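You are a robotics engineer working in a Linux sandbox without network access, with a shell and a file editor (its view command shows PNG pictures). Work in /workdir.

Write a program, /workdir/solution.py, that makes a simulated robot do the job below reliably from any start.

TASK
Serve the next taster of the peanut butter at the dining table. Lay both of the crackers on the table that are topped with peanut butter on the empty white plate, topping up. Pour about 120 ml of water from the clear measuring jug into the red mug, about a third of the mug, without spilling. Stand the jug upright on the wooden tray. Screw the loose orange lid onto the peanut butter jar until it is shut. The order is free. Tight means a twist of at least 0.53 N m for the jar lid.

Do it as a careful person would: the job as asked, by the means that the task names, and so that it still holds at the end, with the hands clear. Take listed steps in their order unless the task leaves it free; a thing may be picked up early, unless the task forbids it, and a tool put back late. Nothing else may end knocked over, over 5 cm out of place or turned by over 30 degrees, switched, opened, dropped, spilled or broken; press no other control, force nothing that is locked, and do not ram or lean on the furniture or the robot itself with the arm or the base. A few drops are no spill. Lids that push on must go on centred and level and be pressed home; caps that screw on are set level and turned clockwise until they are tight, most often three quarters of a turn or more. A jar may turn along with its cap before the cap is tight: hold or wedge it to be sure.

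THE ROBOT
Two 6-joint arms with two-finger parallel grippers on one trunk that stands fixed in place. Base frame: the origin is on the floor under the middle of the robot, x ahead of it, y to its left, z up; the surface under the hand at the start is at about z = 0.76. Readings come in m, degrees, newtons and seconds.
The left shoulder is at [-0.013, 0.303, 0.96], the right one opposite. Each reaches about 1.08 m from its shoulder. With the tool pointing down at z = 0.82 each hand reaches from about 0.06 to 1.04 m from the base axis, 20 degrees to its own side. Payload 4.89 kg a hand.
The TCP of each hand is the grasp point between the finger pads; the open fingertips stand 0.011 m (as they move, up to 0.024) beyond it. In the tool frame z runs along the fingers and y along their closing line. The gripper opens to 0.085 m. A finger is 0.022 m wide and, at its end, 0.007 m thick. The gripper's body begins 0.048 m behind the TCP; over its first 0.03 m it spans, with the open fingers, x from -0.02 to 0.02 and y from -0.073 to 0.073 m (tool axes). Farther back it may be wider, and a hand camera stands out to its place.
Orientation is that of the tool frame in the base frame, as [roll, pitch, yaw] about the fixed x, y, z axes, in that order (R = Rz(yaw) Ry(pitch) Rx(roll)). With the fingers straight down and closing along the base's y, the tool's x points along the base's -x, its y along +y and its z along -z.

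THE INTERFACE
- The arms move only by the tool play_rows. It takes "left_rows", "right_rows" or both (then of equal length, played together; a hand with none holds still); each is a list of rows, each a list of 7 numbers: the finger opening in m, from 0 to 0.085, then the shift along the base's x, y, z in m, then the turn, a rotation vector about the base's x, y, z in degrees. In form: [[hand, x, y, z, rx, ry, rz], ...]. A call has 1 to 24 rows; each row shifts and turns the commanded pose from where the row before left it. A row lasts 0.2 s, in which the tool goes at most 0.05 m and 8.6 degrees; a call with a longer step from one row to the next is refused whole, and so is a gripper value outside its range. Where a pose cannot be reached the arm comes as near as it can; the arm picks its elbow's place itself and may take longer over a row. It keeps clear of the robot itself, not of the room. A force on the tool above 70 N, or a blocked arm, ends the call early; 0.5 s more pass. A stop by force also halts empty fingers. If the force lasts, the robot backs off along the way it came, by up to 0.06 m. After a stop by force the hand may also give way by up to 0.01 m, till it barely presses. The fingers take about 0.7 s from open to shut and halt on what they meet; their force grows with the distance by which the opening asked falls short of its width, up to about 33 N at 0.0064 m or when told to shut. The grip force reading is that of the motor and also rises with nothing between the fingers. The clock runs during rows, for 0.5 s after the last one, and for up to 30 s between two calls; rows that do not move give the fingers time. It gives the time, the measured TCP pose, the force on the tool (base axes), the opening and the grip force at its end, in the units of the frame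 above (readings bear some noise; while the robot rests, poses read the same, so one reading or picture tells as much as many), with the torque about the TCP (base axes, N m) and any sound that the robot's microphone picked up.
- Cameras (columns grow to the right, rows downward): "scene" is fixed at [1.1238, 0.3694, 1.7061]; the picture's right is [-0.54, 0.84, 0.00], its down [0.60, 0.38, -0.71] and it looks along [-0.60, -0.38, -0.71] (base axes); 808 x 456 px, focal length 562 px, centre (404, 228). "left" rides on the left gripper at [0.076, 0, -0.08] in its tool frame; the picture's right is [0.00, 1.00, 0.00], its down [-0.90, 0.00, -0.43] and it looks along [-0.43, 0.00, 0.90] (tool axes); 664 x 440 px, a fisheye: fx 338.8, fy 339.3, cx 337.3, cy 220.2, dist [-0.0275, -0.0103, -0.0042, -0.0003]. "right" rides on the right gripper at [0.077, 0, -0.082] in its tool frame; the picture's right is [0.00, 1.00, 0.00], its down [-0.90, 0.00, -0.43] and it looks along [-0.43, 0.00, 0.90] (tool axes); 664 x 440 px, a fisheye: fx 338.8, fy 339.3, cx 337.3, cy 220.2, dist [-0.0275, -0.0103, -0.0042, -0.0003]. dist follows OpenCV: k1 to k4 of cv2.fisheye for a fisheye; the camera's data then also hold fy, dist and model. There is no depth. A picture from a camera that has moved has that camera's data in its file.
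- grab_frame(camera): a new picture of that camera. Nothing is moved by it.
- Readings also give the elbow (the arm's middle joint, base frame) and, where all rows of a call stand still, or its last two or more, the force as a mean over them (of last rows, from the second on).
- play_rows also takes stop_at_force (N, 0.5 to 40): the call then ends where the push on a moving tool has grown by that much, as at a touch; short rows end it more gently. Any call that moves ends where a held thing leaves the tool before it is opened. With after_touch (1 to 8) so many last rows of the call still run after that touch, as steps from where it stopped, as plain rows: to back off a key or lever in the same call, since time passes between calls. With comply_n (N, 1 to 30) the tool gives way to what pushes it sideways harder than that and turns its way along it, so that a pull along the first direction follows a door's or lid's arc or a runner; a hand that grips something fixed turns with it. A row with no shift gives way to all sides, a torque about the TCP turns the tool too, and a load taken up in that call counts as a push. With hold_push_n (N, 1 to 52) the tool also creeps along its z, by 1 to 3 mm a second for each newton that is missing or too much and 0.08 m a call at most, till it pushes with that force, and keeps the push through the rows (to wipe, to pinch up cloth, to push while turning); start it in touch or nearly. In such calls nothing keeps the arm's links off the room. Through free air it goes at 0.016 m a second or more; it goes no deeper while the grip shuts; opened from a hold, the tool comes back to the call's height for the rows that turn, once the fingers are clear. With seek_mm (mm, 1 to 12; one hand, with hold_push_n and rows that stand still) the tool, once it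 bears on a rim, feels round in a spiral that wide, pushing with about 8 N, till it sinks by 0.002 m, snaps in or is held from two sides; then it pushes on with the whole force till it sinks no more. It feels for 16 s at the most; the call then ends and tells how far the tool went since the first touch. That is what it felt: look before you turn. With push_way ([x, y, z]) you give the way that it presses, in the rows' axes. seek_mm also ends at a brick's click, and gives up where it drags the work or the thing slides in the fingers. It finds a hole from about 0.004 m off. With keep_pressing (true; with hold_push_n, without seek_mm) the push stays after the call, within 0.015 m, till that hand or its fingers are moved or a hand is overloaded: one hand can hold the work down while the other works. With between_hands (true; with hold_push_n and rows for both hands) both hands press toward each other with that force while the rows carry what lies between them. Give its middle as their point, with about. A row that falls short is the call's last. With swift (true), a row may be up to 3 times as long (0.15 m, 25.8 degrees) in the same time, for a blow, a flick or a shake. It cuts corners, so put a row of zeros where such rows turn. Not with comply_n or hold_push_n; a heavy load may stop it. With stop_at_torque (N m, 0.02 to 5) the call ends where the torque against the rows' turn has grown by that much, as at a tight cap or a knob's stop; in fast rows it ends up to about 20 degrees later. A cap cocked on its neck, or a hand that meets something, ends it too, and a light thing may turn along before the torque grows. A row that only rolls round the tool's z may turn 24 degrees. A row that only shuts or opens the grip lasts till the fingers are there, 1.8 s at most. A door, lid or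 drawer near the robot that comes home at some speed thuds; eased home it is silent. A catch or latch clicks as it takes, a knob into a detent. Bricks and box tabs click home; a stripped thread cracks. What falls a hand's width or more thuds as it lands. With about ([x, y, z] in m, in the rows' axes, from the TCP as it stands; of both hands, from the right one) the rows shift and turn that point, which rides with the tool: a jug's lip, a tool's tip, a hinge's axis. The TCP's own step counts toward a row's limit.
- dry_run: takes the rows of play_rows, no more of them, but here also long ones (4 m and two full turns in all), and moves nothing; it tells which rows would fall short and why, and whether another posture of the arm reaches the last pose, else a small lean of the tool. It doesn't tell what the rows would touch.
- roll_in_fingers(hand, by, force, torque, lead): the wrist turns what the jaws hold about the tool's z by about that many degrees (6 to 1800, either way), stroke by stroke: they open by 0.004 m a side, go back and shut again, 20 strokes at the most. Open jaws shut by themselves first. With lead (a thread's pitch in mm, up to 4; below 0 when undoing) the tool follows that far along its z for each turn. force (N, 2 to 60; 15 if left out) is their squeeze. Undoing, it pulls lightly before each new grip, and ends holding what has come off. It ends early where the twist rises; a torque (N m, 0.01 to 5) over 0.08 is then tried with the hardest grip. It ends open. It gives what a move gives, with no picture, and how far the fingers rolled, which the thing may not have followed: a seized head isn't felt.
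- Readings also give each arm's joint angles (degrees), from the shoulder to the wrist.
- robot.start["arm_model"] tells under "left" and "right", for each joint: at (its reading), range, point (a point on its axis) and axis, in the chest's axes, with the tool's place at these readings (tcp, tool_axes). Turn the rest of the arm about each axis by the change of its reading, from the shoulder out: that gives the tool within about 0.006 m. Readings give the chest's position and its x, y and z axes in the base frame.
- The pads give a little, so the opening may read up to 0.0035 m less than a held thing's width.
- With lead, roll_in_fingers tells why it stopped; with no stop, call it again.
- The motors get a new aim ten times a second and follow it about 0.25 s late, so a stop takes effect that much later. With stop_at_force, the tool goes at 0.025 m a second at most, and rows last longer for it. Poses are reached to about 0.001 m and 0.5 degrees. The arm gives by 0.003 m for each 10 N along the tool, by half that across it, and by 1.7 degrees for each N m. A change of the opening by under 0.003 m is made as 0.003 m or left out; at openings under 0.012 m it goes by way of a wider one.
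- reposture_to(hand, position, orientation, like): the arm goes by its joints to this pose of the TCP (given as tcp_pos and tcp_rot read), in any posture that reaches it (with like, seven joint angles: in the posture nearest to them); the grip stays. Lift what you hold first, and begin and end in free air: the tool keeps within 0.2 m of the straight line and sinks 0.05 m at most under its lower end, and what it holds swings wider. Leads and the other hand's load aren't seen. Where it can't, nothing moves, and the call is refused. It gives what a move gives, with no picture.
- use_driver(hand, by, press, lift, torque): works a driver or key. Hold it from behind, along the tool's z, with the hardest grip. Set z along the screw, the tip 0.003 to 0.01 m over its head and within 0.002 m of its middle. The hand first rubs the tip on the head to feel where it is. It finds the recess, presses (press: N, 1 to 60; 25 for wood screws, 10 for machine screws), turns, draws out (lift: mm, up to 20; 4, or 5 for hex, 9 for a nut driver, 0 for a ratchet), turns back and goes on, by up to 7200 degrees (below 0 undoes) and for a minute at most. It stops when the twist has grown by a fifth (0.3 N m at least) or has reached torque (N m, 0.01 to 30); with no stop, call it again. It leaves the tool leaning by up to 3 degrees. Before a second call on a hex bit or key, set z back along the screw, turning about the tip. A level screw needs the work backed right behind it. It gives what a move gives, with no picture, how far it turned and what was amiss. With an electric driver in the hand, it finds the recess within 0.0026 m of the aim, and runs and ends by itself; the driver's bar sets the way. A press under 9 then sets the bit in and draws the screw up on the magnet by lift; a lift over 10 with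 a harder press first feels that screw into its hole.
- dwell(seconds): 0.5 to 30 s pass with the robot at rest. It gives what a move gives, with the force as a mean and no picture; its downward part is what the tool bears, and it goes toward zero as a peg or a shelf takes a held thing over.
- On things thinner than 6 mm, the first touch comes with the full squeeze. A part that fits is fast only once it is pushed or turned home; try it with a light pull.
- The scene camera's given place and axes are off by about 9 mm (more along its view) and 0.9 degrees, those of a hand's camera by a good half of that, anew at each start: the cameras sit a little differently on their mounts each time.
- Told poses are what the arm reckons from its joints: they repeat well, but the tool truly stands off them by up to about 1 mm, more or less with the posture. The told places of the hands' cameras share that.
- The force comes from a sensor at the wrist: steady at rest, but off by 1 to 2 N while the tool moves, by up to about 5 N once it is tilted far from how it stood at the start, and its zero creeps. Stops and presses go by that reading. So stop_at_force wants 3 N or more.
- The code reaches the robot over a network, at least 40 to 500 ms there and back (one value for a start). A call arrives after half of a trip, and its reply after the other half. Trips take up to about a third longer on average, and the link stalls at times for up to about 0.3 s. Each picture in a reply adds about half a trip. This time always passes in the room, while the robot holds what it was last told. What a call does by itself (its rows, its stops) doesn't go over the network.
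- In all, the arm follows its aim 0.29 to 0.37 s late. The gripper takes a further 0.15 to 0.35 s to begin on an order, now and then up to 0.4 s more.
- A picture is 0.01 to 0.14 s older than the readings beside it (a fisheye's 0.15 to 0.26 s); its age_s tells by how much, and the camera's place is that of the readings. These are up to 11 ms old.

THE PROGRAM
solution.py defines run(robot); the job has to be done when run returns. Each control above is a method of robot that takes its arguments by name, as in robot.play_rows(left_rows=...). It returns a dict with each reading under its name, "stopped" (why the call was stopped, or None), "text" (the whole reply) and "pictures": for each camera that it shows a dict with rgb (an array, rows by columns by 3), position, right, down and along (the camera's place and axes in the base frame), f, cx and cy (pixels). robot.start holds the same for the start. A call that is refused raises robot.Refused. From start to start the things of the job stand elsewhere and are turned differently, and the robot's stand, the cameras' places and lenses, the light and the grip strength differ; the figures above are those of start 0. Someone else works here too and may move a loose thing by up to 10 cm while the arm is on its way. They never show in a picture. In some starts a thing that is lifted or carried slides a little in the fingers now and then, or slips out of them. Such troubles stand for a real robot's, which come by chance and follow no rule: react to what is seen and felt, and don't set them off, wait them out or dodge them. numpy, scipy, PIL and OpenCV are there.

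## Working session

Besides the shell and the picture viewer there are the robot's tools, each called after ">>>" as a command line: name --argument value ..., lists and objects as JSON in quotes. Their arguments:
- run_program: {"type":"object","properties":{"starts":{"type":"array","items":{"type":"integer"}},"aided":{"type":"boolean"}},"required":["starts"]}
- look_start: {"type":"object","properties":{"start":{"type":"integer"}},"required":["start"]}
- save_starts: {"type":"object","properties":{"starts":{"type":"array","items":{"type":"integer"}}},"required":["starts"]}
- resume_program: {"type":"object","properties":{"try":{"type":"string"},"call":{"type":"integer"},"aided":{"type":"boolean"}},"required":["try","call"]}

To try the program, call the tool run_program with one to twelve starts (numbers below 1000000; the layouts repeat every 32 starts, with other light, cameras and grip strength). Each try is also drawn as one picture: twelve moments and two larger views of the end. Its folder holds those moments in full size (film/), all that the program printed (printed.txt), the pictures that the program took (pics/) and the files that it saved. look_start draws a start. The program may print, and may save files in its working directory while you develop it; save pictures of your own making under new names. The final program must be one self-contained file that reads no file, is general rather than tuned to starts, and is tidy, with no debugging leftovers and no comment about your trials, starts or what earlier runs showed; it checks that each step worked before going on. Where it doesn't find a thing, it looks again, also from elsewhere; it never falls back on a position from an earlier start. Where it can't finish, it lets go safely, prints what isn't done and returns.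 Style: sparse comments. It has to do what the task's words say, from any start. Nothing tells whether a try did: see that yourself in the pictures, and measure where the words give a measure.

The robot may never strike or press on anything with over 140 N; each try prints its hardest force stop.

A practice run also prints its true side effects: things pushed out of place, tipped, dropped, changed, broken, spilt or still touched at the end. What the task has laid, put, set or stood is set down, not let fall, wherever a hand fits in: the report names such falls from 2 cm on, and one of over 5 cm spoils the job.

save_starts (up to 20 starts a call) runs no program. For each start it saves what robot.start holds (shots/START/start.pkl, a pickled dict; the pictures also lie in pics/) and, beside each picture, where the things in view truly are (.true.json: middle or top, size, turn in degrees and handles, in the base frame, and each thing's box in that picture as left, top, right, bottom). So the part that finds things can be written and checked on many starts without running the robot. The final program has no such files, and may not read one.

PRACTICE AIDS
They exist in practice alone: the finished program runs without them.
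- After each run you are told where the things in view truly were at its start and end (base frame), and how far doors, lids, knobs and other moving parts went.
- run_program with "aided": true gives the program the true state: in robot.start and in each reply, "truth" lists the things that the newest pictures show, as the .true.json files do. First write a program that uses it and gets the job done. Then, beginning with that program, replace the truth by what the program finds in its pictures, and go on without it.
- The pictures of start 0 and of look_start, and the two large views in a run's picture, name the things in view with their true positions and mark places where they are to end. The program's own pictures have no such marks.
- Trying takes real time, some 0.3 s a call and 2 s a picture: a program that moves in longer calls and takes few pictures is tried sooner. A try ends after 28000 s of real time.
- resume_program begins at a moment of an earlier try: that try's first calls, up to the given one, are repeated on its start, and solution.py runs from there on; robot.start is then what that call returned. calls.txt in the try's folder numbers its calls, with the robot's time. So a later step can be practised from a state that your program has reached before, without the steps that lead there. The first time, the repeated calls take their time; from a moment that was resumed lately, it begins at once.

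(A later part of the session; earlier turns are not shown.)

```bash
cd /workdir && ls && cp -r src out/src_ctx11b 2>/dev/null; cat build.sh; wc -l src/*.py
```

```text
__pycache__
build.sh
dev
out
pics
runs
shots
solution.py
src
start0
#!/bin/bash
# build.sh dev|final [extra files]
cd /workdir; m=$1; shift
case $m in
 final) cat src/*.py > solution.py;;
 dev) cat src/*.py "$@" dev/rec.py > solution.py;;
 exp) cat src/[123]*.py "$@" dev/rec.py > solution.py;;
esac
python3 -m py_compile solution.py && wc -l solution.py
  353 src/10_core.py
  151 src/20_view.py
  129 src/25_match.py
  387 src/30_find.py
  378 src/40_table.py
  571 src/50_job.py
 1969 total
```

```bash
cd /workdir && cat src/10_core.py src/20_view.py
```

```text
"""Serve the peanut butter taster: pour the water, lay the crackers, shut the jar.

Lengths are in metres and angles in degrees, in the robot's base frame.
"""
from contextlib import suppress
from copy import copy
from functools import cached_property
from itertools import product
from typing import NamedTuple

import cv2
import numpy as np
from scipy import ndimage
from scipy.optimize import differential_evolution, least_squares, minimize
from scipy.sparse.csgraph import dijkstra
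from scipy.spatial.transform import Rotation

TABLE = 0.76
UP = np.array([0.0, 0.0, 1.0])
OPEN = 0.085
WRIST = 0.055       # its radius


class Trouble(Exception):
    """A step did not work."""


class OutOfReach(Trouble):
    """An arm has no way to do what it should."""


# ---------------------------------------------------------------- geometry

def turn(vector):
    return Rotation.from_rotvec(vector, degrees=True).as_matrix()


def turn_vector(R):
    return Rotation.from_matrix(R).as_rotvec(degrees=True)


def unit(v):
    return np.asarray(v, float) / np.linalg.norm(v)


def heading(azimuth, elevation=0.0):
    a, e = np.radians(azimuth), np.radians(elevation)
    return np.stack([np.cos(a) * np.cos(e), np.sin(a) * np.cos(e), np.sin(e) + 0 * a], -1)


def azimuth_of(v):
    return np.degrees(np.arctan2(v[1], v[0]))


def wrap(angle, period=360):
    return (angle + period / 2) % period - period / 2


def apart(a, b):
    return np.hypot(a[0] - b[0], a[1] - b[1])


def at_height(p, height):
    return np.array([p[0], p[1], TABLE + height])


def frame(z, x):
    z = unit(z)
    x = unit(x - z * np.dot(x, z))
    return np.column_stack([x, np.cross(z, x), z])


def downward(yaw, lean=0.0):
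    """Fingers down, camera toward yaw, leant about the closing line."""
    return frame(-UP, heading(yaw)) @ turn([0, lean, 0])


def swing_and_yaw(R):
    """Splits an orientation into a yaw and a swing from straight down, given in the yawed axes."""
    axis = np.cross(-UP, R[:, 2])
    sine = np.linalg.norm(axis)
    swing = axis / max(sine, 1e-9) * np.degrees(np.arctan2(sine, -R[2, 2]))
    yaw = azimuth_of(turn(-swing) @ R[:, 0])
    return swing @ turn(yaw * UP), yaw


class Pose(NamedTuple):
    position: np.ndarray
    rotation: np.ndarray

    def __matmul__(self, other):
        return Pose(self.position + self.rotation @ other.position, self.rotation @ other.rotation)

    @property
    def inverse(self):
        return Pose(-self.position @ self.rotation, self.rotation.T)

    @property
    def height(self):
        return self.position[2] - TABLE

    def raised(self, by):
        return Pose(self.position + by * UP, self.rotation)

    def backed(self, by):
        return Pose(self.position - by * self.rotation[:, 2], self.rotation)


def standing(place, yaw=0.0, height=0.0):
    return Pose(at_height(place, height), turn(yaw * UP))


def overhead(place, height, yaw):
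    return Pose(at_height(place, height), downward(yaw))


class Line:
    """A straight way between two poses; calling it with 0..1 gives a pose."""

    def __init__(self, start, goal, far_round=False):
        self.start, self.shift = start[0], goal[0] - start[0]
        self.swing, self.yaw = swing_and_yaw(start[1])
        swing, yaw = swing_and_yaw(goal[1])
        self.tip, self.spin = swing - self.swing, wrap(yaw - self.yaw)
        if far_round:
            self.spin -= np.copysign(360, self.spin)

    def __call__(self, s):
        return Pose(self.start + s * self.shift,
                    turn((self.yaw + s * self.spin) * UP) @ turn(self.swing + s * self.tip) @ downward(0))

    def steps(self, shift, angle):
        return max(np.linalg.norm(self.shift) / shift,
                   (np.linalg.norm(self.tip) + abs(self.spin)) / angle, 0.01)


def clearance(balls, posts):
    """Least gap between balls (x, y, z, radius) and upright posts (x, y, radius, top)."""
    b, p = np.asarray(balls)[:, None], np.asarray(posts)[None]
    side = np.linalg.norm(b[..., :2] - p[..., :2], axis=-1) - p[..., 2]
    above = b[..., 2] - p[..., 3]
    gap = np.where((side > 0) & (above > 0), np.hypot(side, above), np.maximum(side, above))
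    return (gap - b[..., 3]).min()


def separation(balls, others):
    """Least gap between the balls of two arms, with the extra room that the robot keeps round its wrists."""
    a, b = (np.where(abs(part[:, 3] - WRIST) < 0.007, part[:, 3] + 0.018, part[:, 3]) for part in (balls, others))
    return (np.linalg.norm(balls[:, None, :3] - others[:, :3], axis=-1) - a[:, None] - b).min()


# ---------------------------------------------------------------- arms

class Chain:
    """Kinematics of one arm."""
    JOINTS = [0, 1, 3, 4, 5, 6]

    def __init__(self, model, chest):
        self.rest, self.limits, self.points, self.axes = (
            np.array(model[key], float)[self.JOINTS] for key in ("at", "range", "point", "axis"))
        self.points += chest
        self.axes /= np.linalg.norm(self.axes, axis=1, keepdims=True)
        self.tcp = np.array(model["tcp"]) + chest
        self.tool = Rotation.from_matrix(np.array(model["tool_axes"]).T).as_matrix()

    def forward(self, q):
        R, t, points, axes = np.eye(3), np.zeros(3), [], []
        for point, axis, step in zip(self.points, self.axes, turn(self.axes * (q - self.rest)[:, None])):
            points.append(R @ point + t)
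            axes.append(R @ axis)
            t, R = t + R @ (point - step @ point), R @ step
        return R @ self.tcp + t, R @ self.tool, np.array(points), np.array(axes)

    def inverse(self, pose, q):
        for _ in range(25):
            p, R, points, axes = self.forward(q)
            error = np.r_[pose[0] - p, 0.3 * np.radians(turn_vector(pose[1] @ R.T))]
            if np.linalg.norm(error) < 3e-4:
                return q
            J = np.vstack([np.cross(axes, p - points).T, 0.3 * axes.T])
            step = np.degrees(np.linalg.solve(J.T @ J + 1e-5 * np.eye(6), J.T @ error))
            q = q + step * min(1, 20 / np.abs(step).max())
        return None

    def margin(self, q):
        """Degrees to the nearest joint stop or to the stretched or folded elbow."""
        fold = 148 if q[3] > 230 else min(141 + 0.28 * max(q[3] - 90, 0), 158)
        return min((q - self.limits[:, 0]).min(), (self.limits[:, 1] - q).min(), q[2] - 10, fold - q[2])

    def trace(self, poses, q):
        """The joint angles at each of these close poses, or None if one is out of reach."""
        angles = []
        for pose in poses:
            before, q = q, self.inverse(pose, q)
            if (q is None or self.margin(q) < 1.5 or np.abs(q - before).max() > 45
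                    or apart(pose[0], self.points[0]) < 0.25):
                return None
            angles.append(q)
        return angles

    def route(self, q, goal):
        """The straight way from joint angles q to a pose and the angles along it, or None."""
        start = self.forward(q)[:2]
        for far_round in (False, True):
            line = Line(start, goal, far_round)
            count = int(np.ceil(line.steps(0.04, 13)))
            angles = self.trace([line((i + 1) / count) for i in range(count)], q)
            if angles:
                return line, angles
        return None

    def balls(self, q, opening, load=()):
        """The forearm, wrist, camera and fingers as balls, with those of a load in the tool's frame."""
        p, R, points, _ = self.forward(q)
        y = opening / 2
        half = [(0.006, y + 0.003, 0.009, 0.006), (-0.006, y + 0.003, 0.009, 0.006),
                (0, y + 0.006, -0.012, 0.012), (0, y + 0.014, -0.036, 0.018), (0, 0.053, -0.065, 0.023)]
        hand = np.array(half + [(a, -b, c, r) for a, b, c, r in half] + [
            (0, 0, -0.08, 0.032), (0, 0, -0.125, 0.045), (0, 0, -0.18, 0.045), (0, 0, -0.242, WRIST),
            (0.078, 0, -0.092, 0.03), *load])
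        hand[:, :3] = p + hand[:, :3] @ R.T
        forearm = [np.r_[points[3] + s * (points[2] - points[3]), WRIST] for s in (0, 0.25, 0.5)]
        return np.vstack([hand, forearm, np.r_[points[4], 0.06]])

    def upper_balls(self, q):
        """The base, upper arm and elbow."""
        _, _, (base, shoulder, elbow, wrist, *_), _ = self.forward(q)
        column = [at_height(base, 0.1), at_height(base, 0.2)]
        middles = [*column, *np.linspace(shoulder, elbow, 5), (3 * elbow + wrist) / 4]
        return np.array([(*middle, 0.085) for middle in middles])


class Hand:
    """One arm with its gripper and camera. Both hands share the latest readings."""

    def __init__(self, robot, side, readings):
        self.robot, self.side, self.readings = robot, side, readings
        self.chain = Chain(robot.start["arm_model"][side], np.array(robot.start["chest position"]))
        self.opening = OPEN
        self.mount = np.zeros(6)
        self.load = None    # the thing that is carried
        self.grasp = None   # the tool's pose in that thing's frame

    def read(self, name):
        return np.array(self.readings[f"{self.side}_{name}"], float)

    @property
    def pose(self):
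        return Pose(self.read("tcp_pos"), Rotation.from_euler("xyz", self.read("tcp_rot"), degrees=True).as_matrix())

    @property
    def yaw(self):
        return swing_and_yaw(self.pose.rotation)[1]

    @property
    def joints(self):
        return self.read("joint angles")[Chain.JOINTS]

    @property
    def width(self):
        return float(self.read("grip_width"))

    @property
    def burden(self):
        return self.load.balls(self.grasp) if self.load else ()

    @property
    def balls(self):
        """What the other arm has to keep out of."""
        chain, q = self.chain, self.joints
        return np.vstack([chain.balls(q, self.opening, self.burden), chain.upper_balls(q)])

    def plan(self, poses, q=None):
        """The joint angles all along the straight ways through these poses, or None."""
        angles = [self.joints if q is None else q]
        for pose in poses:
            route = self.chain.route(angles[-1], pose)
            if route is None:
                return None
            angles += route[1]
        return angles[1:]

    def note(self, reply):
        self.readings.update(reply)
        if self.load:
            self.load.stand(self.pose @ self.grasp.inverse)

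    def play(self, rows, **options):
        """Returns whether the touch or twist that was asked for stopped the rows."""
        rows = [[float(v) for v in row] for row in rows]
        reply = self.robot.play_rows(**{f"{self.side}_rows": rows}, **options)
        self.note(reply)
        self.opening = rows[-1][0]
        why = reply["stopped"]
        if self.load and ((why and "left the tool" in why) or self.width < self.load.squeeze + 0.001):
            lost, self.load = self.load, None
            raise Trouble(f"the {lost.name} slipped out of the {self.side} hand")
        if why and "asked" not in why and "seek_mm" not in options:
            raise Trouble(why)
        if not why and any("out of reach" in key for key in reply):
            raise Trouble(f"the {self.side} arm fell short")
        return bool(why)

    def sweep(self, way, steps, still=1, **options):
        """Follows way(0..1) in about so many rows, easing in and out."""
        calls = int(np.ceil(steps / 19))
        p, R = self.pose
        for call in range(calls):
            count = int(np.ceil(steps / calls)) + 2
            speed = np.minimum(np.minimum(np.arange(1, count + 1), np.arange(count, 0, -1)), 3)
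            rows = []
            for s in (call + np.cumsum(speed) / speed.sum()) / calls:
                p1, R1 = way(s)
                rows.append([self.opening, *(p1 - p), *turn_vector(R1 @ R.T)])
                p, R = p1, R1
            if call == calls - 1:
                rows += [[self.opening] + [0] * 6] * still
            if self.play(rows, **options):
                return True
        return False

    def move(self, goal, pace=1.0, still=1, **options):
        route = self.chain.route(self.joints, goal)
        if route is None:
            raise OutOfReach(f"the {self.side} arm cannot reach {np.round(goal.position, 2)}")
        line = Line(self.pose, goal, far_round=abs(route[0].spin - Line(self.pose, goal).spin) > 180)
        return self.sweep(line, line.steps(0.045 * pace, 8 * pace), still, **options)

    def approach(self, goal):
        """The last stretch to a grasp, on which nothing may be touched."""
        if self.move(goal, pace=0.2, stop_at_force=8):
            raise Trouble(f"the {self.side} fingers met something")

    def feel(self, depth, force, way=-UP):
        """Creeps on until something is touched; returns whether it was."""
        count = int(np.clip(np.ceil(depth / 0.003), 1, 24))
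        return self.play([[self.opening, *(way * depth / count), 0, 0, 0]] * count, stop_at_force=force)

    def grip(self, opening):
        self.play([[opening] + [0] * 6] * 3)
        return self.width

    def release(self, opening=OPEN):
        self.load = None
        self.grip(opening)

    def wait(self, seconds=0.5):
        self.note(self.robot.dwell(seconds=seconds))

    def look(self, steady=False):
        if not steady:
            self.wait()
        return View(self.robot.grab_frame(camera=self.side)["pictures"][self.side], self.mount)


# ---------------------------------------------------------------- cameras

class View:
    """A picture from a hand's fisheye, with the correction of its mount."""

    def __init__(self, picture, mount):
        self.rgb = picture["rgb"]
        self.focal = np.array([picture["f"], picture["fy"]])
        self.centre = np.array([picture["cx"], picture["cy"]])
        self.dist = picture["dist"]
        axes = np.column_stack([picture[key] for key in ("right", "down", "along")])
        self.told = np.array(picture["position"], float), Rotation.from_matrix(axes).as_matrix()
        self.remount(mount)

    def remount(self, mount):
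        self.position = self.told[0] + self.told[1] @ mount[:3]
        self.rotation = self.told[1] @ turn(mount[3:])

    @cached_property
    def log(self):
        return np.log(cv2.GaussianBlur(self.rgb.astype(np.float32), (0, 0), 0.6) + 6)

    @cached_property
    def tint(self):
        """Log brightness, red over green and green over blue, all against the white cloth."""
        sample = self.log[self.valid > 0][::7]
        grey = sample.mean(1)
        log = self.log - np.median(sample[grey >= np.percentile(grey, 70)], 0)
        return np.dstack([log.mean(2), log[..., 0] - log[..., 1], log[..., 1] - log[..., 2]])

    @cached_property
    def edges(self):
        """The structure tensor, in units of the picture's grain."""
        du, dv = (cv2.Sobel(self.log, -1, *order) for order in ((1, 0), (0, 1)))
        tensor = cv2.GaussianBlur(np.dstack([(du * du).mean(2), (du * dv).mean(2), (dv * dv).mean(2)]), (0, 0), 0.8)
        return tensor / (2.25 * np.median((tensor[..., 0] + tensor[..., 2])[self.valid > 0]))

    @cached_property
    def soft(self):
        """This view with its edges evened out and blurred, so that a near miss still matches."""
        view = copy(self)
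        view.edges = cv2.GaussianBlur(self.edges / (self.edges[..., :1] + self.edges[..., 2:] + 1), (0, 0), 2.5)
        return view

    @cached_property
    def valid(self):
        """The pixels that show neither the fingers nor the black corners."""
        v, u = np.indices(self.rgb.shape[:2])
        valid = (np.hypot(u - self.centre[0], v - self.centre[1]) < 335).astype(np.uint8)
        finger = np.array([[85, 255], [150, 255], [250, 335], [320, 440], [0, 440], [0, 385], [85, 385]])
        for side in (-1, 1):
            cv2.fillPoly(valid, [(finger * [side, 1] + [self.centre[0], 0]).astype(np.int32)], 0)
        return valid

    def bend(self, t):
        return t * np.polyval([*self.dist[::-1], 1], t * t)

    def project(self, points):
        local = (points - self.position) @ self.rotation
        off = np.hypot(local[..., 0], local[..., 1]) + 1e-9
        angle = np.minimum(np.arctan2(off, local[..., 2]), 1.35)
        return local[..., :2] * (self.bend(angle) / off)[..., None] * self.focal + self.centre

    def sample(self, points, image=None):
        """The log colours (or the image's values) at points, and which of them are in sight."""
        uv = self.project(points).astype(np.float32)
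        grid = uv if uv.ndim == 3 else uv.reshape(-1, uv.shape[-2], 2)
        values = cv2.remap(self.log if image is None else image, grid, None, cv2.INTER_LINEAR,
                           borderMode=cv2.BORDER_REPLICATE)
        seen = cv2.remap(self.valid, grid, None, cv2.INTER_NEAREST) > 0
        return values.reshape(uv.shape[:-1] + values.shape[2:]), seen.reshape(uv.shape[:-1])


class Grid:
    """A level raster over a box (x0, x1, y0, y1); rows run along x."""

    def __init__(self, box, cell):
        self.corner, self.cell = np.array([box[0], box[2]]), cell
        self.x, self.y = np.meshgrid(np.arange(box[0], box[1], cell), np.arange(box[2], box[3], cell),
                                     indexing="ij")

    def points(self, height):
        return np.stack([self.x, self.y, np.full_like(self.x, TABLE + height)], -1)

    def place(self, index):
        return self.corner + np.asarray(index) * self.cell


def cloth_matches(views, grid, reach):
    """Camera rays toward the same bits of the cloth's print, for each pair of views."""
    half, maps, matches = 16, [], []
    for view in views:
        colour, seen = view.sample(grid.points(0))
        grey = colour.mean(2)
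        pale = (grey > np.percentile(grey[seen], 80) - 0.6) & (np.ptp(colour, axis=2) < 0.45)
        usable = cv2.blur(pale.astype(np.float32), (61, 61)) > 0.55
        usable &= ndimage.binary_erosion(seen, iterations=half + 6)
        maps.append((cv2.GaussianBlur(grey, (0, 0), 1) - cv2.GaussianBlur(grey, (0, 0), 6), usable))

    def apex(a, b, c):
        return 0.5 * (a - c) / (a - 2 * b + c - 1e-9)

    def ray(view, index):
        return (at_height(grid.place(index), 0) - view.position) @ view.rotation

    wide = half + reach
    for i, (first, first_usable) in enumerate(maps):
        for j, (second, second_usable) in enumerate(maps[:i]):
            mask = np.zeros(first.shape, np.uint8)
            mask[wide:-wide, wide:-wide] = (first_usable & second_usable)[wide:-wide, wide:-wide]
            corners = cv2.goodFeaturesToTrack(np.clip(first, -0.15, 0.15), 120, 0.01, 14, mask=mask, blockSize=13)
            for c, r in [] if corners is None else corners.reshape(-1, 2).astype(int):
                score = cv2.matchTemplate(second[r - wide:r + wide + 1, c - wide:c + wide + 1],
                                          first[r - half:r + half + 1, c - half:c + half + 1], cv2.TM_CCOEFF_NORMED)
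                y, x = np.unravel_index(score.argmax(), score.shape)
                if score[y, x] > 0.85 and min(x, y) > 0 and max(x, y) < 2 * reach:
                    there = (r + y - reach + apex(*score[y - 1:y + 2, x]), c + x - reach + apex(*score[y, x - 1:x + 2]))
                    matches.append((i, j, ray(views[i], (r, c)), ray(views[j], there)))
    return matches


def calibrate(views, box):
    """The mount correction (shift, turn) with which all views agree about the cloth."""
    grid, scale = Grid(box, 0.001), np.array([1e-3] * 3 + [1] * 3)
    places, axes = (np.array([view.told[k] for view in views]) for k in (0, 1))
    mount = np.zeros(6)

    def hits(x, which, rays):
        eye = places[which] + axes[which] @ (x[:3] * 1e-3)
        way = np.einsum("nij,nj->ni", axes[which], rays @ turn(x[3:]).T)
        return eye[:, :2] + way[:, :2] * (TABLE - eye[:, 2:]) / way[:, 2:]

    for reach, widths in ((26, (8, 4, 2, 1, 0.5)), (4, (0.5, 0.4, 0.4))):
        matches = cloth_matches(views, grid, reach)
        if len(matches) < 20:
            raise Trouble("too little of the cloth was seen to check the camera")
        i, j, first, second = (np.array(part) for part in zip(*matches))

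        def misses(x):
            return 1e3 * (hits(x, i, first) - hits(x, j, second))

        x = mount / scale
        for width in widths:
            weight = 1 / np.hypot(width, np.linalg.norm(misses(x), axis=1, keepdims=True))
            x = least_squares(lambda x: np.r_[(misses(x) * weight).ravel(), x / [8, 8, 8, 1, 1, 1]], x).x
        mount = x * scale
        for view in views:
            view.remount(mount)
    return mount
```

```bash
cd /workdir && cat src/25_match.py src/30_find.py
```

```text
# ---------------------------------------------------------------- matching

def quadratic(tensor, a, b):
    return (tensor[..., 0] * a[..., 0] * b[..., 0] + tensor[..., 2] * a[..., 1] * b[..., 1]
            + tensor[..., 1] * (a[..., 0] * b[..., 1] + a[..., 1] * b[..., 0]))


def circle(radius, height, span=360):
    return radius * heading(np.arange(-span / 2, span / 2 + 1, 5)) + height * UP


def polygon(corners, height, closed=True):
    corners = np.array(corners + corners[:closed], float)
    steps = np.linspace(0, len(corners) - 1, 12 * (len(corners) - 1) + 1)
    return np.column_stack([np.interp(steps, range(len(corners)), c) for c in corners.T] + [0 * steps + height])


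def rectangle(length, width, height):
    return polygon([(a * length / 2, b * width / 2) for a, b in ((1, 1), (-1, 1), (-1, -1), (1, -1))], height)


class Outline:
    """The edges of a thing in its own frame, given as level paths."""

    def __init__(self, *paths):
        self.points = np.vstack([(path[1:] + path[:-1]) / 2 for path in paths])
        tangents = np.vstack([np.diff(path, axis=0) for path in paths])
        self.tangents = tangents / np.linalg.norm(tangents, axis=1, keepdims=True)

    def match(self, views, position, rotation):
        """How well edges run along the outline, up to 1; poses may come stacked."""
        turned = np.swapaxes(rotation, -1, -2)
        points = self.points @ turned + np.asarray(position)[..., None, :]
        total, count = 0.0, 0.0
        for view in views:
            tensor, seen = view.sample(points, view.edges)
            way = view.project(points + 1e-3 * self.tangents @ turned) - view.project(points)
            energy = tensor[..., 0] + tensor[..., 2]
            across = energy - 2 * quadratic(tensor, way, way) / ((way * way).sum(-1) + 1e-9)
            total, count = total + (seen * across / (energy + 1)).sum(-1), count + seen.sum(-1)
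        return total / np.maximum(count, 0.6 * len(self.points))


def climb(score, start, steps):
    """The nearby maximum of score."""
    simplex = np.vstack([np.zeros(len(steps)), np.eye(len(steps))])
    best = minimize(lambda x: -score(start + x * steps), simplex[0], method="Nelder-Mead",
                    options=dict(initial_simplex=simplex, xatol=0.03, fatol=1e-3))
    return start + best.x * steps


def summit(score, bounds, crowd=25, rounds=50):
    """The maximum within bounds of a score that takes many arguments at once, as columns."""
    return differential_evolution(lambda x: -score(x), bounds, popsize=crowd, maxiter=rounds, tol=0, polish=False,
                                  seed=0, vectorized=True, updating="deferred").x


def ramp(value, low, high):
    return np.clip((value - low) / (high - low), 0, 1)


def tan(tint):
    return ramp(tint[..., 2], 0.2, 0.4) * ramp(tint[..., 1], 0.1, 0.2) * ramp(tint[..., 1], 0.9, 0.7)


def red(tint):
    return ramp(tint[..., 1] - tint[..., 2], 0.3, 0.6)


def black(tint):
    return ramp(tint[..., 0], -1.0, -1.4) * ramp(tint[..., 1], 0.25, 0.15)


class Overlay:
    """Several views laid over each other on a level grid, at any height."""

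    def __init__(self, views, box, cell=0.002):
        self.views, self.grid, self.fields = views, Grid(box, cell), {}

    def mean(self, height, layer, measure):
        points, total, count = self.grid.points(height), 0.0, 0.25
        for view in self.views:
            values, seen = view.sample(points, getattr(view, layer))
            offset = view.position - points
            seen &= offset[..., 2] > 0.7 * np.hypot(offset[..., 0], offset[..., 1])
            total, count = total + seen * measure(values, view), count + seen
        return total / count

    def field(self, height):
        """The direction of the edges as a doubled angle."""
        def direction(tensor, view):
            a, b = np.gradient(view.project(self.grid.points(height)).astype(np.float32), axis=(0, 1))
            xx, xy, yy = quadratic(tensor, a, a), quadratic(tensor, a, b), quadratic(tensor, b, b)
            return (xx - yy + 2j * xy) / (xx + yy + (a * a + b * b).sum(-1) / 2 + 1e-9)

        if height not in self.fields:
            self.fields[height] = self.mean(height, "edges", direction)
        return self.fields[height]

    def spread(self, image, kernel):
        return cv2.filter2D(image.astype(np.float32), -1, kernel.astype(np.float32), borderType=cv2.BORDER_CONSTANT)

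    def edges(self, path, yaw=0.0):
        """For each place, how well edges follow this path laid around it."""
        outline = Outline(path @ turn(yaw * UP).T)
        cells = np.rint(outline.points[:, :2] / self.grid.cell).astype(int)
        reach = np.abs(cells).max()
        kernel = np.zeros((2 * reach + 1,) * 2, complex)
        np.add.at(kernel, tuple((cells + reach).T), -(outline.tangents @ [1, 1j, 0]) ** 2 / len(cells))
        field = self.field(path[0, 2])
        return self.spread(field.real, kernel.real) + self.spread(field.imag, kernel.imag)

    def share(self, colour, height, outer, inner=0.0):
        """For each place, how much of the disc or ring around it has this colour."""
        reach = int(outer / self.grid.cell)
        radius = np.hypot(*np.indices((2 * reach + 1,) * 2) - reach) * self.grid.cell
        kernel = (inner <= radius) & (radius <= outer)
        return self.spread(self.mean(height, "tint", lambda tint, _: colour(tint)), kernel / kernel.sum())

    def peaks(self, score, count, gap):
        score, found = score.copy(), []
        for _ in range(count):
            index = np.unravel_index(score.argmax(), score.shape)
            place = at_height(self.grid.place(index), 0)
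            found.append((float(score[index]), place))
            score[np.hypot(self.grid.x - place[0], self.grid.y - place[1]) < gap] = -9
        return found


# ---------------------------------------------------------------- things

def around(place, reach):
    return place[0] - reach, place[0] + reach, place[1] - reach, place[1] + reach


class Thing:
    """Something on the table; its position is the middle of its foot.

    Each kind has a radius and a top, the zone in which it is sought, a rating of places that is
    believed from `sure` on, and an outline. Those that are carried also have grasps, the openings
    with which they are approached, lifted (nip) and held (squeeze), their span between the fingers,
    the way back to a hover, a lift and pace at which they travel, a slack by which they may come to
    hang lower, and the touch at which they stand. Those with a weight are felt in the hand; those
    that are watched there have an outline when held and the play of a slide: along the tool's x and
    z, then about its axes.
    """
    period = 0          # the turn after which it looks the same, 0 if round
    cell = 0.002
    opening, nip, squeeze, touch, weight = OPEN, 0.0, 0.0, 4.5, 0.0
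    pace, lift, slack = 0.6, 0.03, 0.01

    def __init__(self, position, rating=0.0):
        self.position, self.yaw, self.rating = position, 0.0, rating
        self.ground = Pose(np.zeros(3), np.eye(3))      # the rise and tilt of what it rests on

    @property
    def pose(self):
        return Pose(self.position + self.ground.position, self.ground.rotation @ turn(self.yaw * UP))

    @property
    def on_cloth(self):
        return self.ground.position[2] < 0.002

    @property
    def posts(self):
        return [(*self.position[:2], self.radius, self.pose.position[2] + self.top)]

    @property
    def hull(self):
        return circle(self.radius - 0.004, 0.004)[:-1:6]

    def balls(self, grasp):
        """Its hull in the frame of the tool that holds it."""
        return [(*point, 0.004) for point in (self.hull - grasp.position) @ grasp.rotation]

    @staticmethod
    def hanging(grasp):
        """The grasp once it is lifted."""
        return grasp

    @staticmethod
    def landing(grasp):
        """The grasp by which it is set down."""
        return grasp

    def enter(self, hand, tool):
        """Brings the open fingers round it."""
        hand.approach(tool)

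    def leave(self, hand, tool):
        hand.release(self.opening)
        hand.move(hand.pose.backed(self.hover), pace=0.4, still=0)

    @classmethod
    def find(cls, views, box, count=1, away_from=(), doubt=1.0):
        """The most likely things of this kind whose middles lie in the box."""
        pad = cls.radius + 0.035
        overlay = Overlay(views, np.add(box, [-pad, pad, -pad, pad]), cls.cell)
        rating, x, y = cls.rate(overlay), overlay.grid.x, overlay.grid.y
        rating[(x < box[0]) | (x > box[1]) | (y < box[2]) | (y > box[3])] = 0
        for place in away_from:
            rating[np.hypot(x - place[0], y - place[1]) < cls.radius] = 0
        return [cls(place, value).fit(views) for value, place in overlay.peaks(rating, count, cls.radius)
                if value > doubt * cls.sure]

    def again(self, views):
        """Finds it at its old place by the outline alone, since glare can wash out its colours."""
        seen = type(self)(self.position).fit(views)
        seen.rating = self.outline.match(views, *seen.pose) - 0.2
        return [seen] if seen.rating > self.sure and apart(seen.position, self.position) < 0.01 else []

    def stand(self, pose):
        """Takes it to stand under this pose, where it has yet to be seen."""
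        self.__init__(at_height(pose.position, 0))
        self.yaw = azimuth_of(pose.rotation[:, 0])

    def stands_in(self, views, reach, height=0.0):
        """Whether the views show it upright within so much of its place."""
        def match(x):
            return self.outline.match(views, *standing(x, x[2], height))

        starts = [np.r_[self.position[:2] + reach * np.array([a, b]), self.yaw]
                  for a in np.linspace(-1, 1, 9) for b in np.linspace(-1, 1, 9)]
        x = climb(match, max(starts, key=match), np.array([0.002, 0.002, 2.0]))
        return match(x) > self.sure and apart(x, self.position) < reach

    def fit(self, views):
        x = np.r_[self.position[:2], 0]
        if self.period:
            yaws = np.arange(0, self.period, 2.0)
            x[2] = yaws[self.outline.match(views, self.position, turn(yaws[:, None] * UP)).argmax()]
        x = climb(lambda x: self.outline.match(views, *standing(x, x[2])), x, np.array([0.002, 0.002, 2.0]))
        self.position, self.yaw = at_height(x, 0), x[2] if self.period else 0.0
        return self


class Cracker(Thing):
    name, radius, top, period, cell = "cracker", 0.038, 0.016, 90, 0.0015
    zone, sure = (0.35, 0.9, -0.68, 0.0), 0.22
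    squeeze, span, touch = 0.0508, 0.053, 3
    hover, slack = 0.1, 0.006
    edge = rectangle(0.053, 0.053, 0.003)
    outline = Outline(edge)

    @classmethod
    def rate(cls, overlay):
        square = np.max([overlay.edges(cls.edge, yaw) for yaw in range(0, 90, 6)], 0)
        topping = overlay.share(tan, 0.01, 0.015) - overlay.share(tan, 0.004, 0.036, 0.026)
        return square * ramp(topping, 0, 0.6)

    @staticmethod
    def grasps():
        """The lowest corners of the shut fingertips just reach the table."""
        for yaw in range(0, 360, 90):
            for lean in (0, -10, 10, -20, 20):
                R = downward(yaw, lean)
                tip = R @ [0, 0, 0.0206]
                yield Pose(-tip + 0.011 * abs(R[2, 0]) * UP + 0.006 * np.sign(R[2, 0].round(3)) * heading(yaw), R)

    @property
    def tilt(self):
        return np.linalg.norm(turn_vector(self.ground.rotation))

    @property
    def opening(self):
        """On the plate's slope the fingers have to stay close to it."""
        return 0.06 if self.tilt > 6 else 0.072

    def study(self, views):
        """Finds how it lies, level or leaning on something."""
        def pose(x):
            lean = turn(np.stack([x[3], x[4], 0 * x[3]], -1))
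            return self.position + x[:3].T, lean @ turn(np.multiply.outer(x[5], UP))

        def match(x):
            return self.outline.match(views, *pose(x))

        bounds = [(-0.02, 0.02), (-0.02, 0.02), (0, 0.025), (-33, 33), (-33, 33), (-10, 100)]
        x = climb(match, summit(match, bounds, 40, 120), np.array([0.001] * 3 + [2] * 3))
        self.position, self.yaw, self.rating = at_height(self.position + x[:3], 0), x[5], match(x)
        self.ground = Pose(x[2] * UP, turn([x[3], x[4], 0]))

    def enter(self, hand, tool):
        """The open fingertips feel for the ground; as they shut they reach farther."""
        normal, reach = self.pose.rotation[:, 2], 0.27 * (self.opening - self.span)
        hand.approach(Pose(tool.position + 0.008 * normal, tool.rotation))
        hand.feel(0.011 + reach, 3, -normal)
        rise = (hand.pose.position - tool.position) @ normal + reach
        hand.move(Pose(tool.position + rise * normal, tool.rotation))

    def leave(self, hand, tool):
        hand.release(0.064)
        hand.move(hand.pose.backed(self.hover), pace=0.4, still=0)


class Lid(Thing):
    name, radius, top = "lid", 0.0365, 0.018
    zone, sure = (0.3, 0.92, -0.55, 0.1), 0.4
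    span, hover = 0.072, 0.1
    nip = 0.0692        # a hard grip would press it down and push away what it lies on
    outline = Outline(circle(0.035, 0.018), circle(0.035, 0.003))
    held = Outline(circle(0.0353, 0.018, 100), circle(-0.0368, 0.017, 230), circle(0.0361, 0.0016, 100))
    play = (0.012, 0.012, 0.1, 6, 0.1)

    @staticmethod
    def rate(overlay):
        return overlay.edges(circle(0.0355, 0.018)) * ramp(overlay.share(tan, 0.018, 0.036, 0.031), 0.1, 0.45)

    def fit(self, views):
        super().fit(views)
        face = np.vstack([circle(r, self.top) for r in (0.022, 0.027)]) + self.position
        tints = np.vstack([tint[seen] for tint, seen in (view.sample(face, view.tint) for view in views)])
        self.top_up = np.median(tints @ [1, 0, 3]) > 0.13     # orange, or else bright with glare
        return self

    @staticmethod
    def grasps():
        return (Pose(0.0195 * UP, downward(yaw)) for yaw in range(0, 360, 30))


class Jar(Thing):
    name, radius, top = "jar", 0.0365, 0.1
    zone, sure = (0.3, 0.98, -0.65, 0.05), 0.35
    span, hover, slack, weight = 0.0705, 0.1, 0.025, 3.5
    outline = Outline(circle(0.0325, 0.094), circle(0.0315, 0.081), circle(0.0355, 0.071))
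    blank = Outline(circle(0.036, 0.095), circle(0.0265, 0.09))
    level = 0.061       # the height at which it is taken

    @staticmethod
    def rate(overlay):
        rings = (overlay.edges(circle(0.0317, 0.095)) + overlay.edges(circle(0.0348, 0.073))) / 2
        return rings * ramp(overlay.share(tan, 0.08, 0.022) - overlay.share(tan, 0.08, 0.07, 0.05), 0.1, 0.5)

    def fit(self, views):
        """Its neck is a band of many edges, so it is also centred by the blank on either side."""
        def match(x):
            return self.outline.match(views, *standing(x)) - 0.6 * self.blank.match(views, *standing(x))

        self.position = at_height(climb(match, self.position[:2], np.array([0.002, 0.002])), 0)
        return self

    def grasps(self):
        return (Pose(self.level * UP, downward(yaw, lean)) for yaw in range(0, 360, 30) for lean in (0, -15, 15))


class ShutJar(Jar):
    level = 0.078
    outline = Outline(circle(0.036, 0.099))
    fit = Thing.fit

    @staticmethod
    def rate(overlay):
        return overlay.edges(circle(0.036, 0.099)) * ramp(overlay.share(tan, 0.099, 0.035, 0.028), 0.15, 0.4)


class Plate(Thing):
    name, radius, top = "plate", 0.1, 0.02
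    zone, sure = (0.45, 0.87, -0.3, 0.2), 0.17
    floor = 0.006
    outline = Outline(circle(0.0995, 0.018))

    @staticmethod
    def rate(overlay):
        return overlay.edges(circle(0.0995, 0.018)) * ramp(overlay.share(tan, 0.015, 0.08), 0.4, 0.2)


class Tray(Thing):
    name, radius, top, period, cell = "tray", 0.2, 0.062, 180, 0.004
    zone, sure = (0.2, 0.62, 0.15, 0.62), 0.25
    floor = 0.0085
    edge = rectangle(0.335, 0.24, 0.045)
    outline = Outline(*(polygon([(-0.16, y), (0.16, y)], 0.042, closed=False) for y in (-0.124, -0.115, 0.115, 0.124)),
                      *(polygon([(x, -0.1), (x, 0.1)], 0.057, closed=False) for x in (-0.169, -0.16, 0.16, 0.169)))

    @property
    def posts(self):
        discs = [*product((-0.045, 0.045), [0], [0.135]), *product((-0.13, 0.13), (-0.085, 0.085), [0.058])]
        return [(*(self.position + self.pose.rotation @ [x, y, 0])[:2], r, TABLE + self.top) for x, y, r in discs]

    @classmethod
    def rate(cls, overlay):
        sides = np.max([overlay.edges(cls.edge, yaw) for yaw in range(0, 180, 3)], 0)
        return sides * ramp(overlay.share(tan, 0.01, 0.1), 0.05, 0.3)


class Cruet(Thing):
    """The cruet stand marks the row of tall things at the table's end."""
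    name, radius = "cruet stand", 0.082
    zone, sure = (0.45, 0.95, -0.85, -0.45), 0.2
    outline = Outline(circle(0.08, 0.01))
    row = [(0, 0, 0.082, 0.14), (0, 0, 0.045, 0.235), (-0.04, -0.11, 0.06, 0.27), (-0.24, -0.05, 0.115, 0.17),
           (-0.24, -0.02, 0.06, 0.235), (-0.255, -0.16, 0.14, 0.415), (0.215, -0.06, 0.145, 0.37),
           (0.056, 0.964, 0.075, 0.1)]

    @property
    def posts(self):
        return np.add(self.row, [*self.position[:2], 0, TABLE]).tolist()

    @staticmethod
    def rate(overlay):
        dark = overlay.share(black, 0.01, 0.078, 0.06) - overlay.share(black, 0.01, 0.11, 0.09)
        return overlay.edges(circle(0.08, 0.01)) * ramp(dark, 0, 0.2)


class Vessel(Thing):
    """Its bore widens by `taper` from `base` at the table; the water shows as a step in `contrast`."""

    @classmethod
    def bore(cls, height):
        return cls.base + cls.taper * height

    def water(self, views):
        """The millilitres in it, from the water line on its wall."""
        levels, ways = np.arange(0.012, self.top - 0.015, 0.00025), heading(np.arange(0, 360, 3.0))
        line = self.position + levels[:, None, None] * UP + self.bore(levels)[:, None, None] * ways
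        total = count = 0
        for view in views:
            sight = view.position - line
            at_mouth = line + sight * (TABLE + self.top - line[..., 2:]) / sight[..., 2:]
            (outer, seen), (inner, _) = (view.sample(line + side * 0.001 * ways, view.tint) for side in (1, -1))
            seen &= np.linalg.norm((at_mouth - self.position)[..., :2], axis=-1) < self.bore(self.top) - 0.002
            total, count = total + (seen * np.tanh((outer - inner) @ self.contrast)).sum(1), count + seen.sum(1)
        step = ndimage.gaussian_filter1d(total / np.maximum(count, 25 * len(views) ** 0.6), 2)
        if step.max() < self.clear:
            return None
        level = levels[step.argmax()]
        return 1e6 * np.pi * (self.bore((level + self.floor) / 2) - 0.0003) ** 2 * (level - self.floor)


class Mug(Vessel):
    name, radius, top = "red mug", 0.075, 0.095
    zone, sure = (0.18, 0.65, -0.2, 0.35), 0.25
    base, taper, floor, contrast, clear = 0.032, 0.045, 0.006, np.array([0, 6, 6]), 0.2
    outline = Outline(circle(0.0375, 0.0935))

    @staticmethod
    def rate(overlay):
        outside = ramp(overlay.share(red, 0.07, 0.06, 0.036), 0.01, 0.05)
        inside = ramp(overlay.share(tan, 0.08, 0.022), 0.5, 0.3)
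        return overlay.edges(circle(0.0375, 0.0935)) * outside * inside


class Jug(Vessel):
    """Its x axis points to the spout."""
    name, radius, top, period = "jug", 0.06, 0.145, 360
    zone, sure = (0.2, 0.62, -0.5, 0.1), 0.28
    opening, span, hover, pace, slack = 0.032, 0.01, 0.06, 0.4, 0.022
    base, taper, floor, contrast, clear = 0.0479, 0.068, 0.0035, np.array([4, 4, 0]), 0.15
    lip = np.array([0.0715, 0, 0.145])
    hull = np.vstack([circle(0.048, 0.004)[:-1:6], circle(0.056, 0.141)[:-1:6], [lip],
                      [(-0.099, y, z) for y in (-0.008, 0.008) for z in (0.03, 0.08)]])
    rim = circle(0.0585 + 0.012 * np.exp(-(np.arange(-180, 181, 5)[:, None] / 17) ** 2), 0.146)
    outline = Outline(rim, *(polygon([(-0.064, y), (-0.087, y)], 0.135, closed=False) for y in (-0.0112, 0.0112)))
    bow = np.vstack([np.linspace((-0.064, 0, 0.1364), (-0.08, 0, 0.1364), 10),
                     (-0.082, 0, 0.1229) + 0.0135 * heading(180, np.linspace(90, 15, 8))])
    held = Outline(rim, bow - (0, 0.0112, 0), bow + (0, 0.0112, 0))
    play = (0.01, 0.014, 6, 16, 14)

    @classmethod
    def rate(cls, overlay):
        water = np.max([overlay.edges(circle(cls.bore(h), h)) for h in np.arange(0.028, 0.11, 0.007)], 0)
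        return np.sqrt(np.maximum(water, 0) * np.maximum(overlay.edges(circle(0.0585, 0.146)), 0))

    @property
    def posts(self):
        return super().posts + [(*(self.position - 0.088 * heading(self.yaw))[:2], 0.018, TABLE + 0.138)]

    @staticmethod
    def grasps():
        """From either side, with one finger through the handle."""
        return (Pose(np.array([-0.0965, 0, 0.106]), frame(heading(side, -20), UP)).backed(-0.001) for side in (-90, 90))

    @staticmethod
    def pinches():
        """From above, with one finger inside the wall and the other behind the handle."""
        return (Pose(np.array([-0.079, 0, 0.116]), frame(heading(0, -86.5), heading(yaw))) for yaw in (90, -90))

    @staticmethod
    def hanging(grasp):
        """Its weight tips it forward a little."""
        return Pose(grasp.position, turn([0, -2.5, 0]) @ grasp.rotation)

    @staticmethod
    def landing(grasp):
        """After a slide it lands a little askew, rather than with the wrist down at the table."""
        along = grasp.rotation[:, 2]
        askew = max(16 + np.degrees(np.arcsin(along[2])), 0)
        return Pose(np.zeros(3), turn(askew * unit(np.cross(UP, along)))) @ grasp

    def enter(self, hand, tool):
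        """The fingers half shut on the way in, so that their knuckles pass the wall."""
        tool = Pose(tool.position - 0.0015 * heading(self.yaw), tool.rotation)
        hand.approach(tool.backed(0.013))
        hand.grip(0.018)
        hand.approach(tool.backed(-0.006))

    def leave(self, hand, tool):
        """If it hung low, the finger has to come down from under the handle's bow first."""
        hand.release(0.02)
        hand.approach(Pose(at_height(hand.pose.position, tool.height - 0.002), hand.pose.rotation))
        hand.approach(hand.pose.backed(self.hover))

    @classmethod
    def keeps(cls, tilt):
        """The millilitres that stay in at a tilt."""
        x, z, t = np.arange(-0.06, 0.06, 5e-4)[:, None], np.arange(cls.floor, cls.top, 5e-4), np.radians(tilt)
        slices = 0.5 * np.sqrt(np.maximum(cls.bore(z) ** 2 - x ** 2, 0))
        head = 0.0055   # the water stands this high over the lip when the flow dies down
        return slices[(z - cls.lip[2]) * np.cos(t) - (x - cls.lip[0]) * np.sin(t) < head].sum()

    @classmethod
    def tilt_for(cls, millilitres):
        tilts = np.arange(88.0, 5, -1)
        return np.interp(millilitres, [cls.keeps(tilt) for tilt in tilts], tilts)
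```

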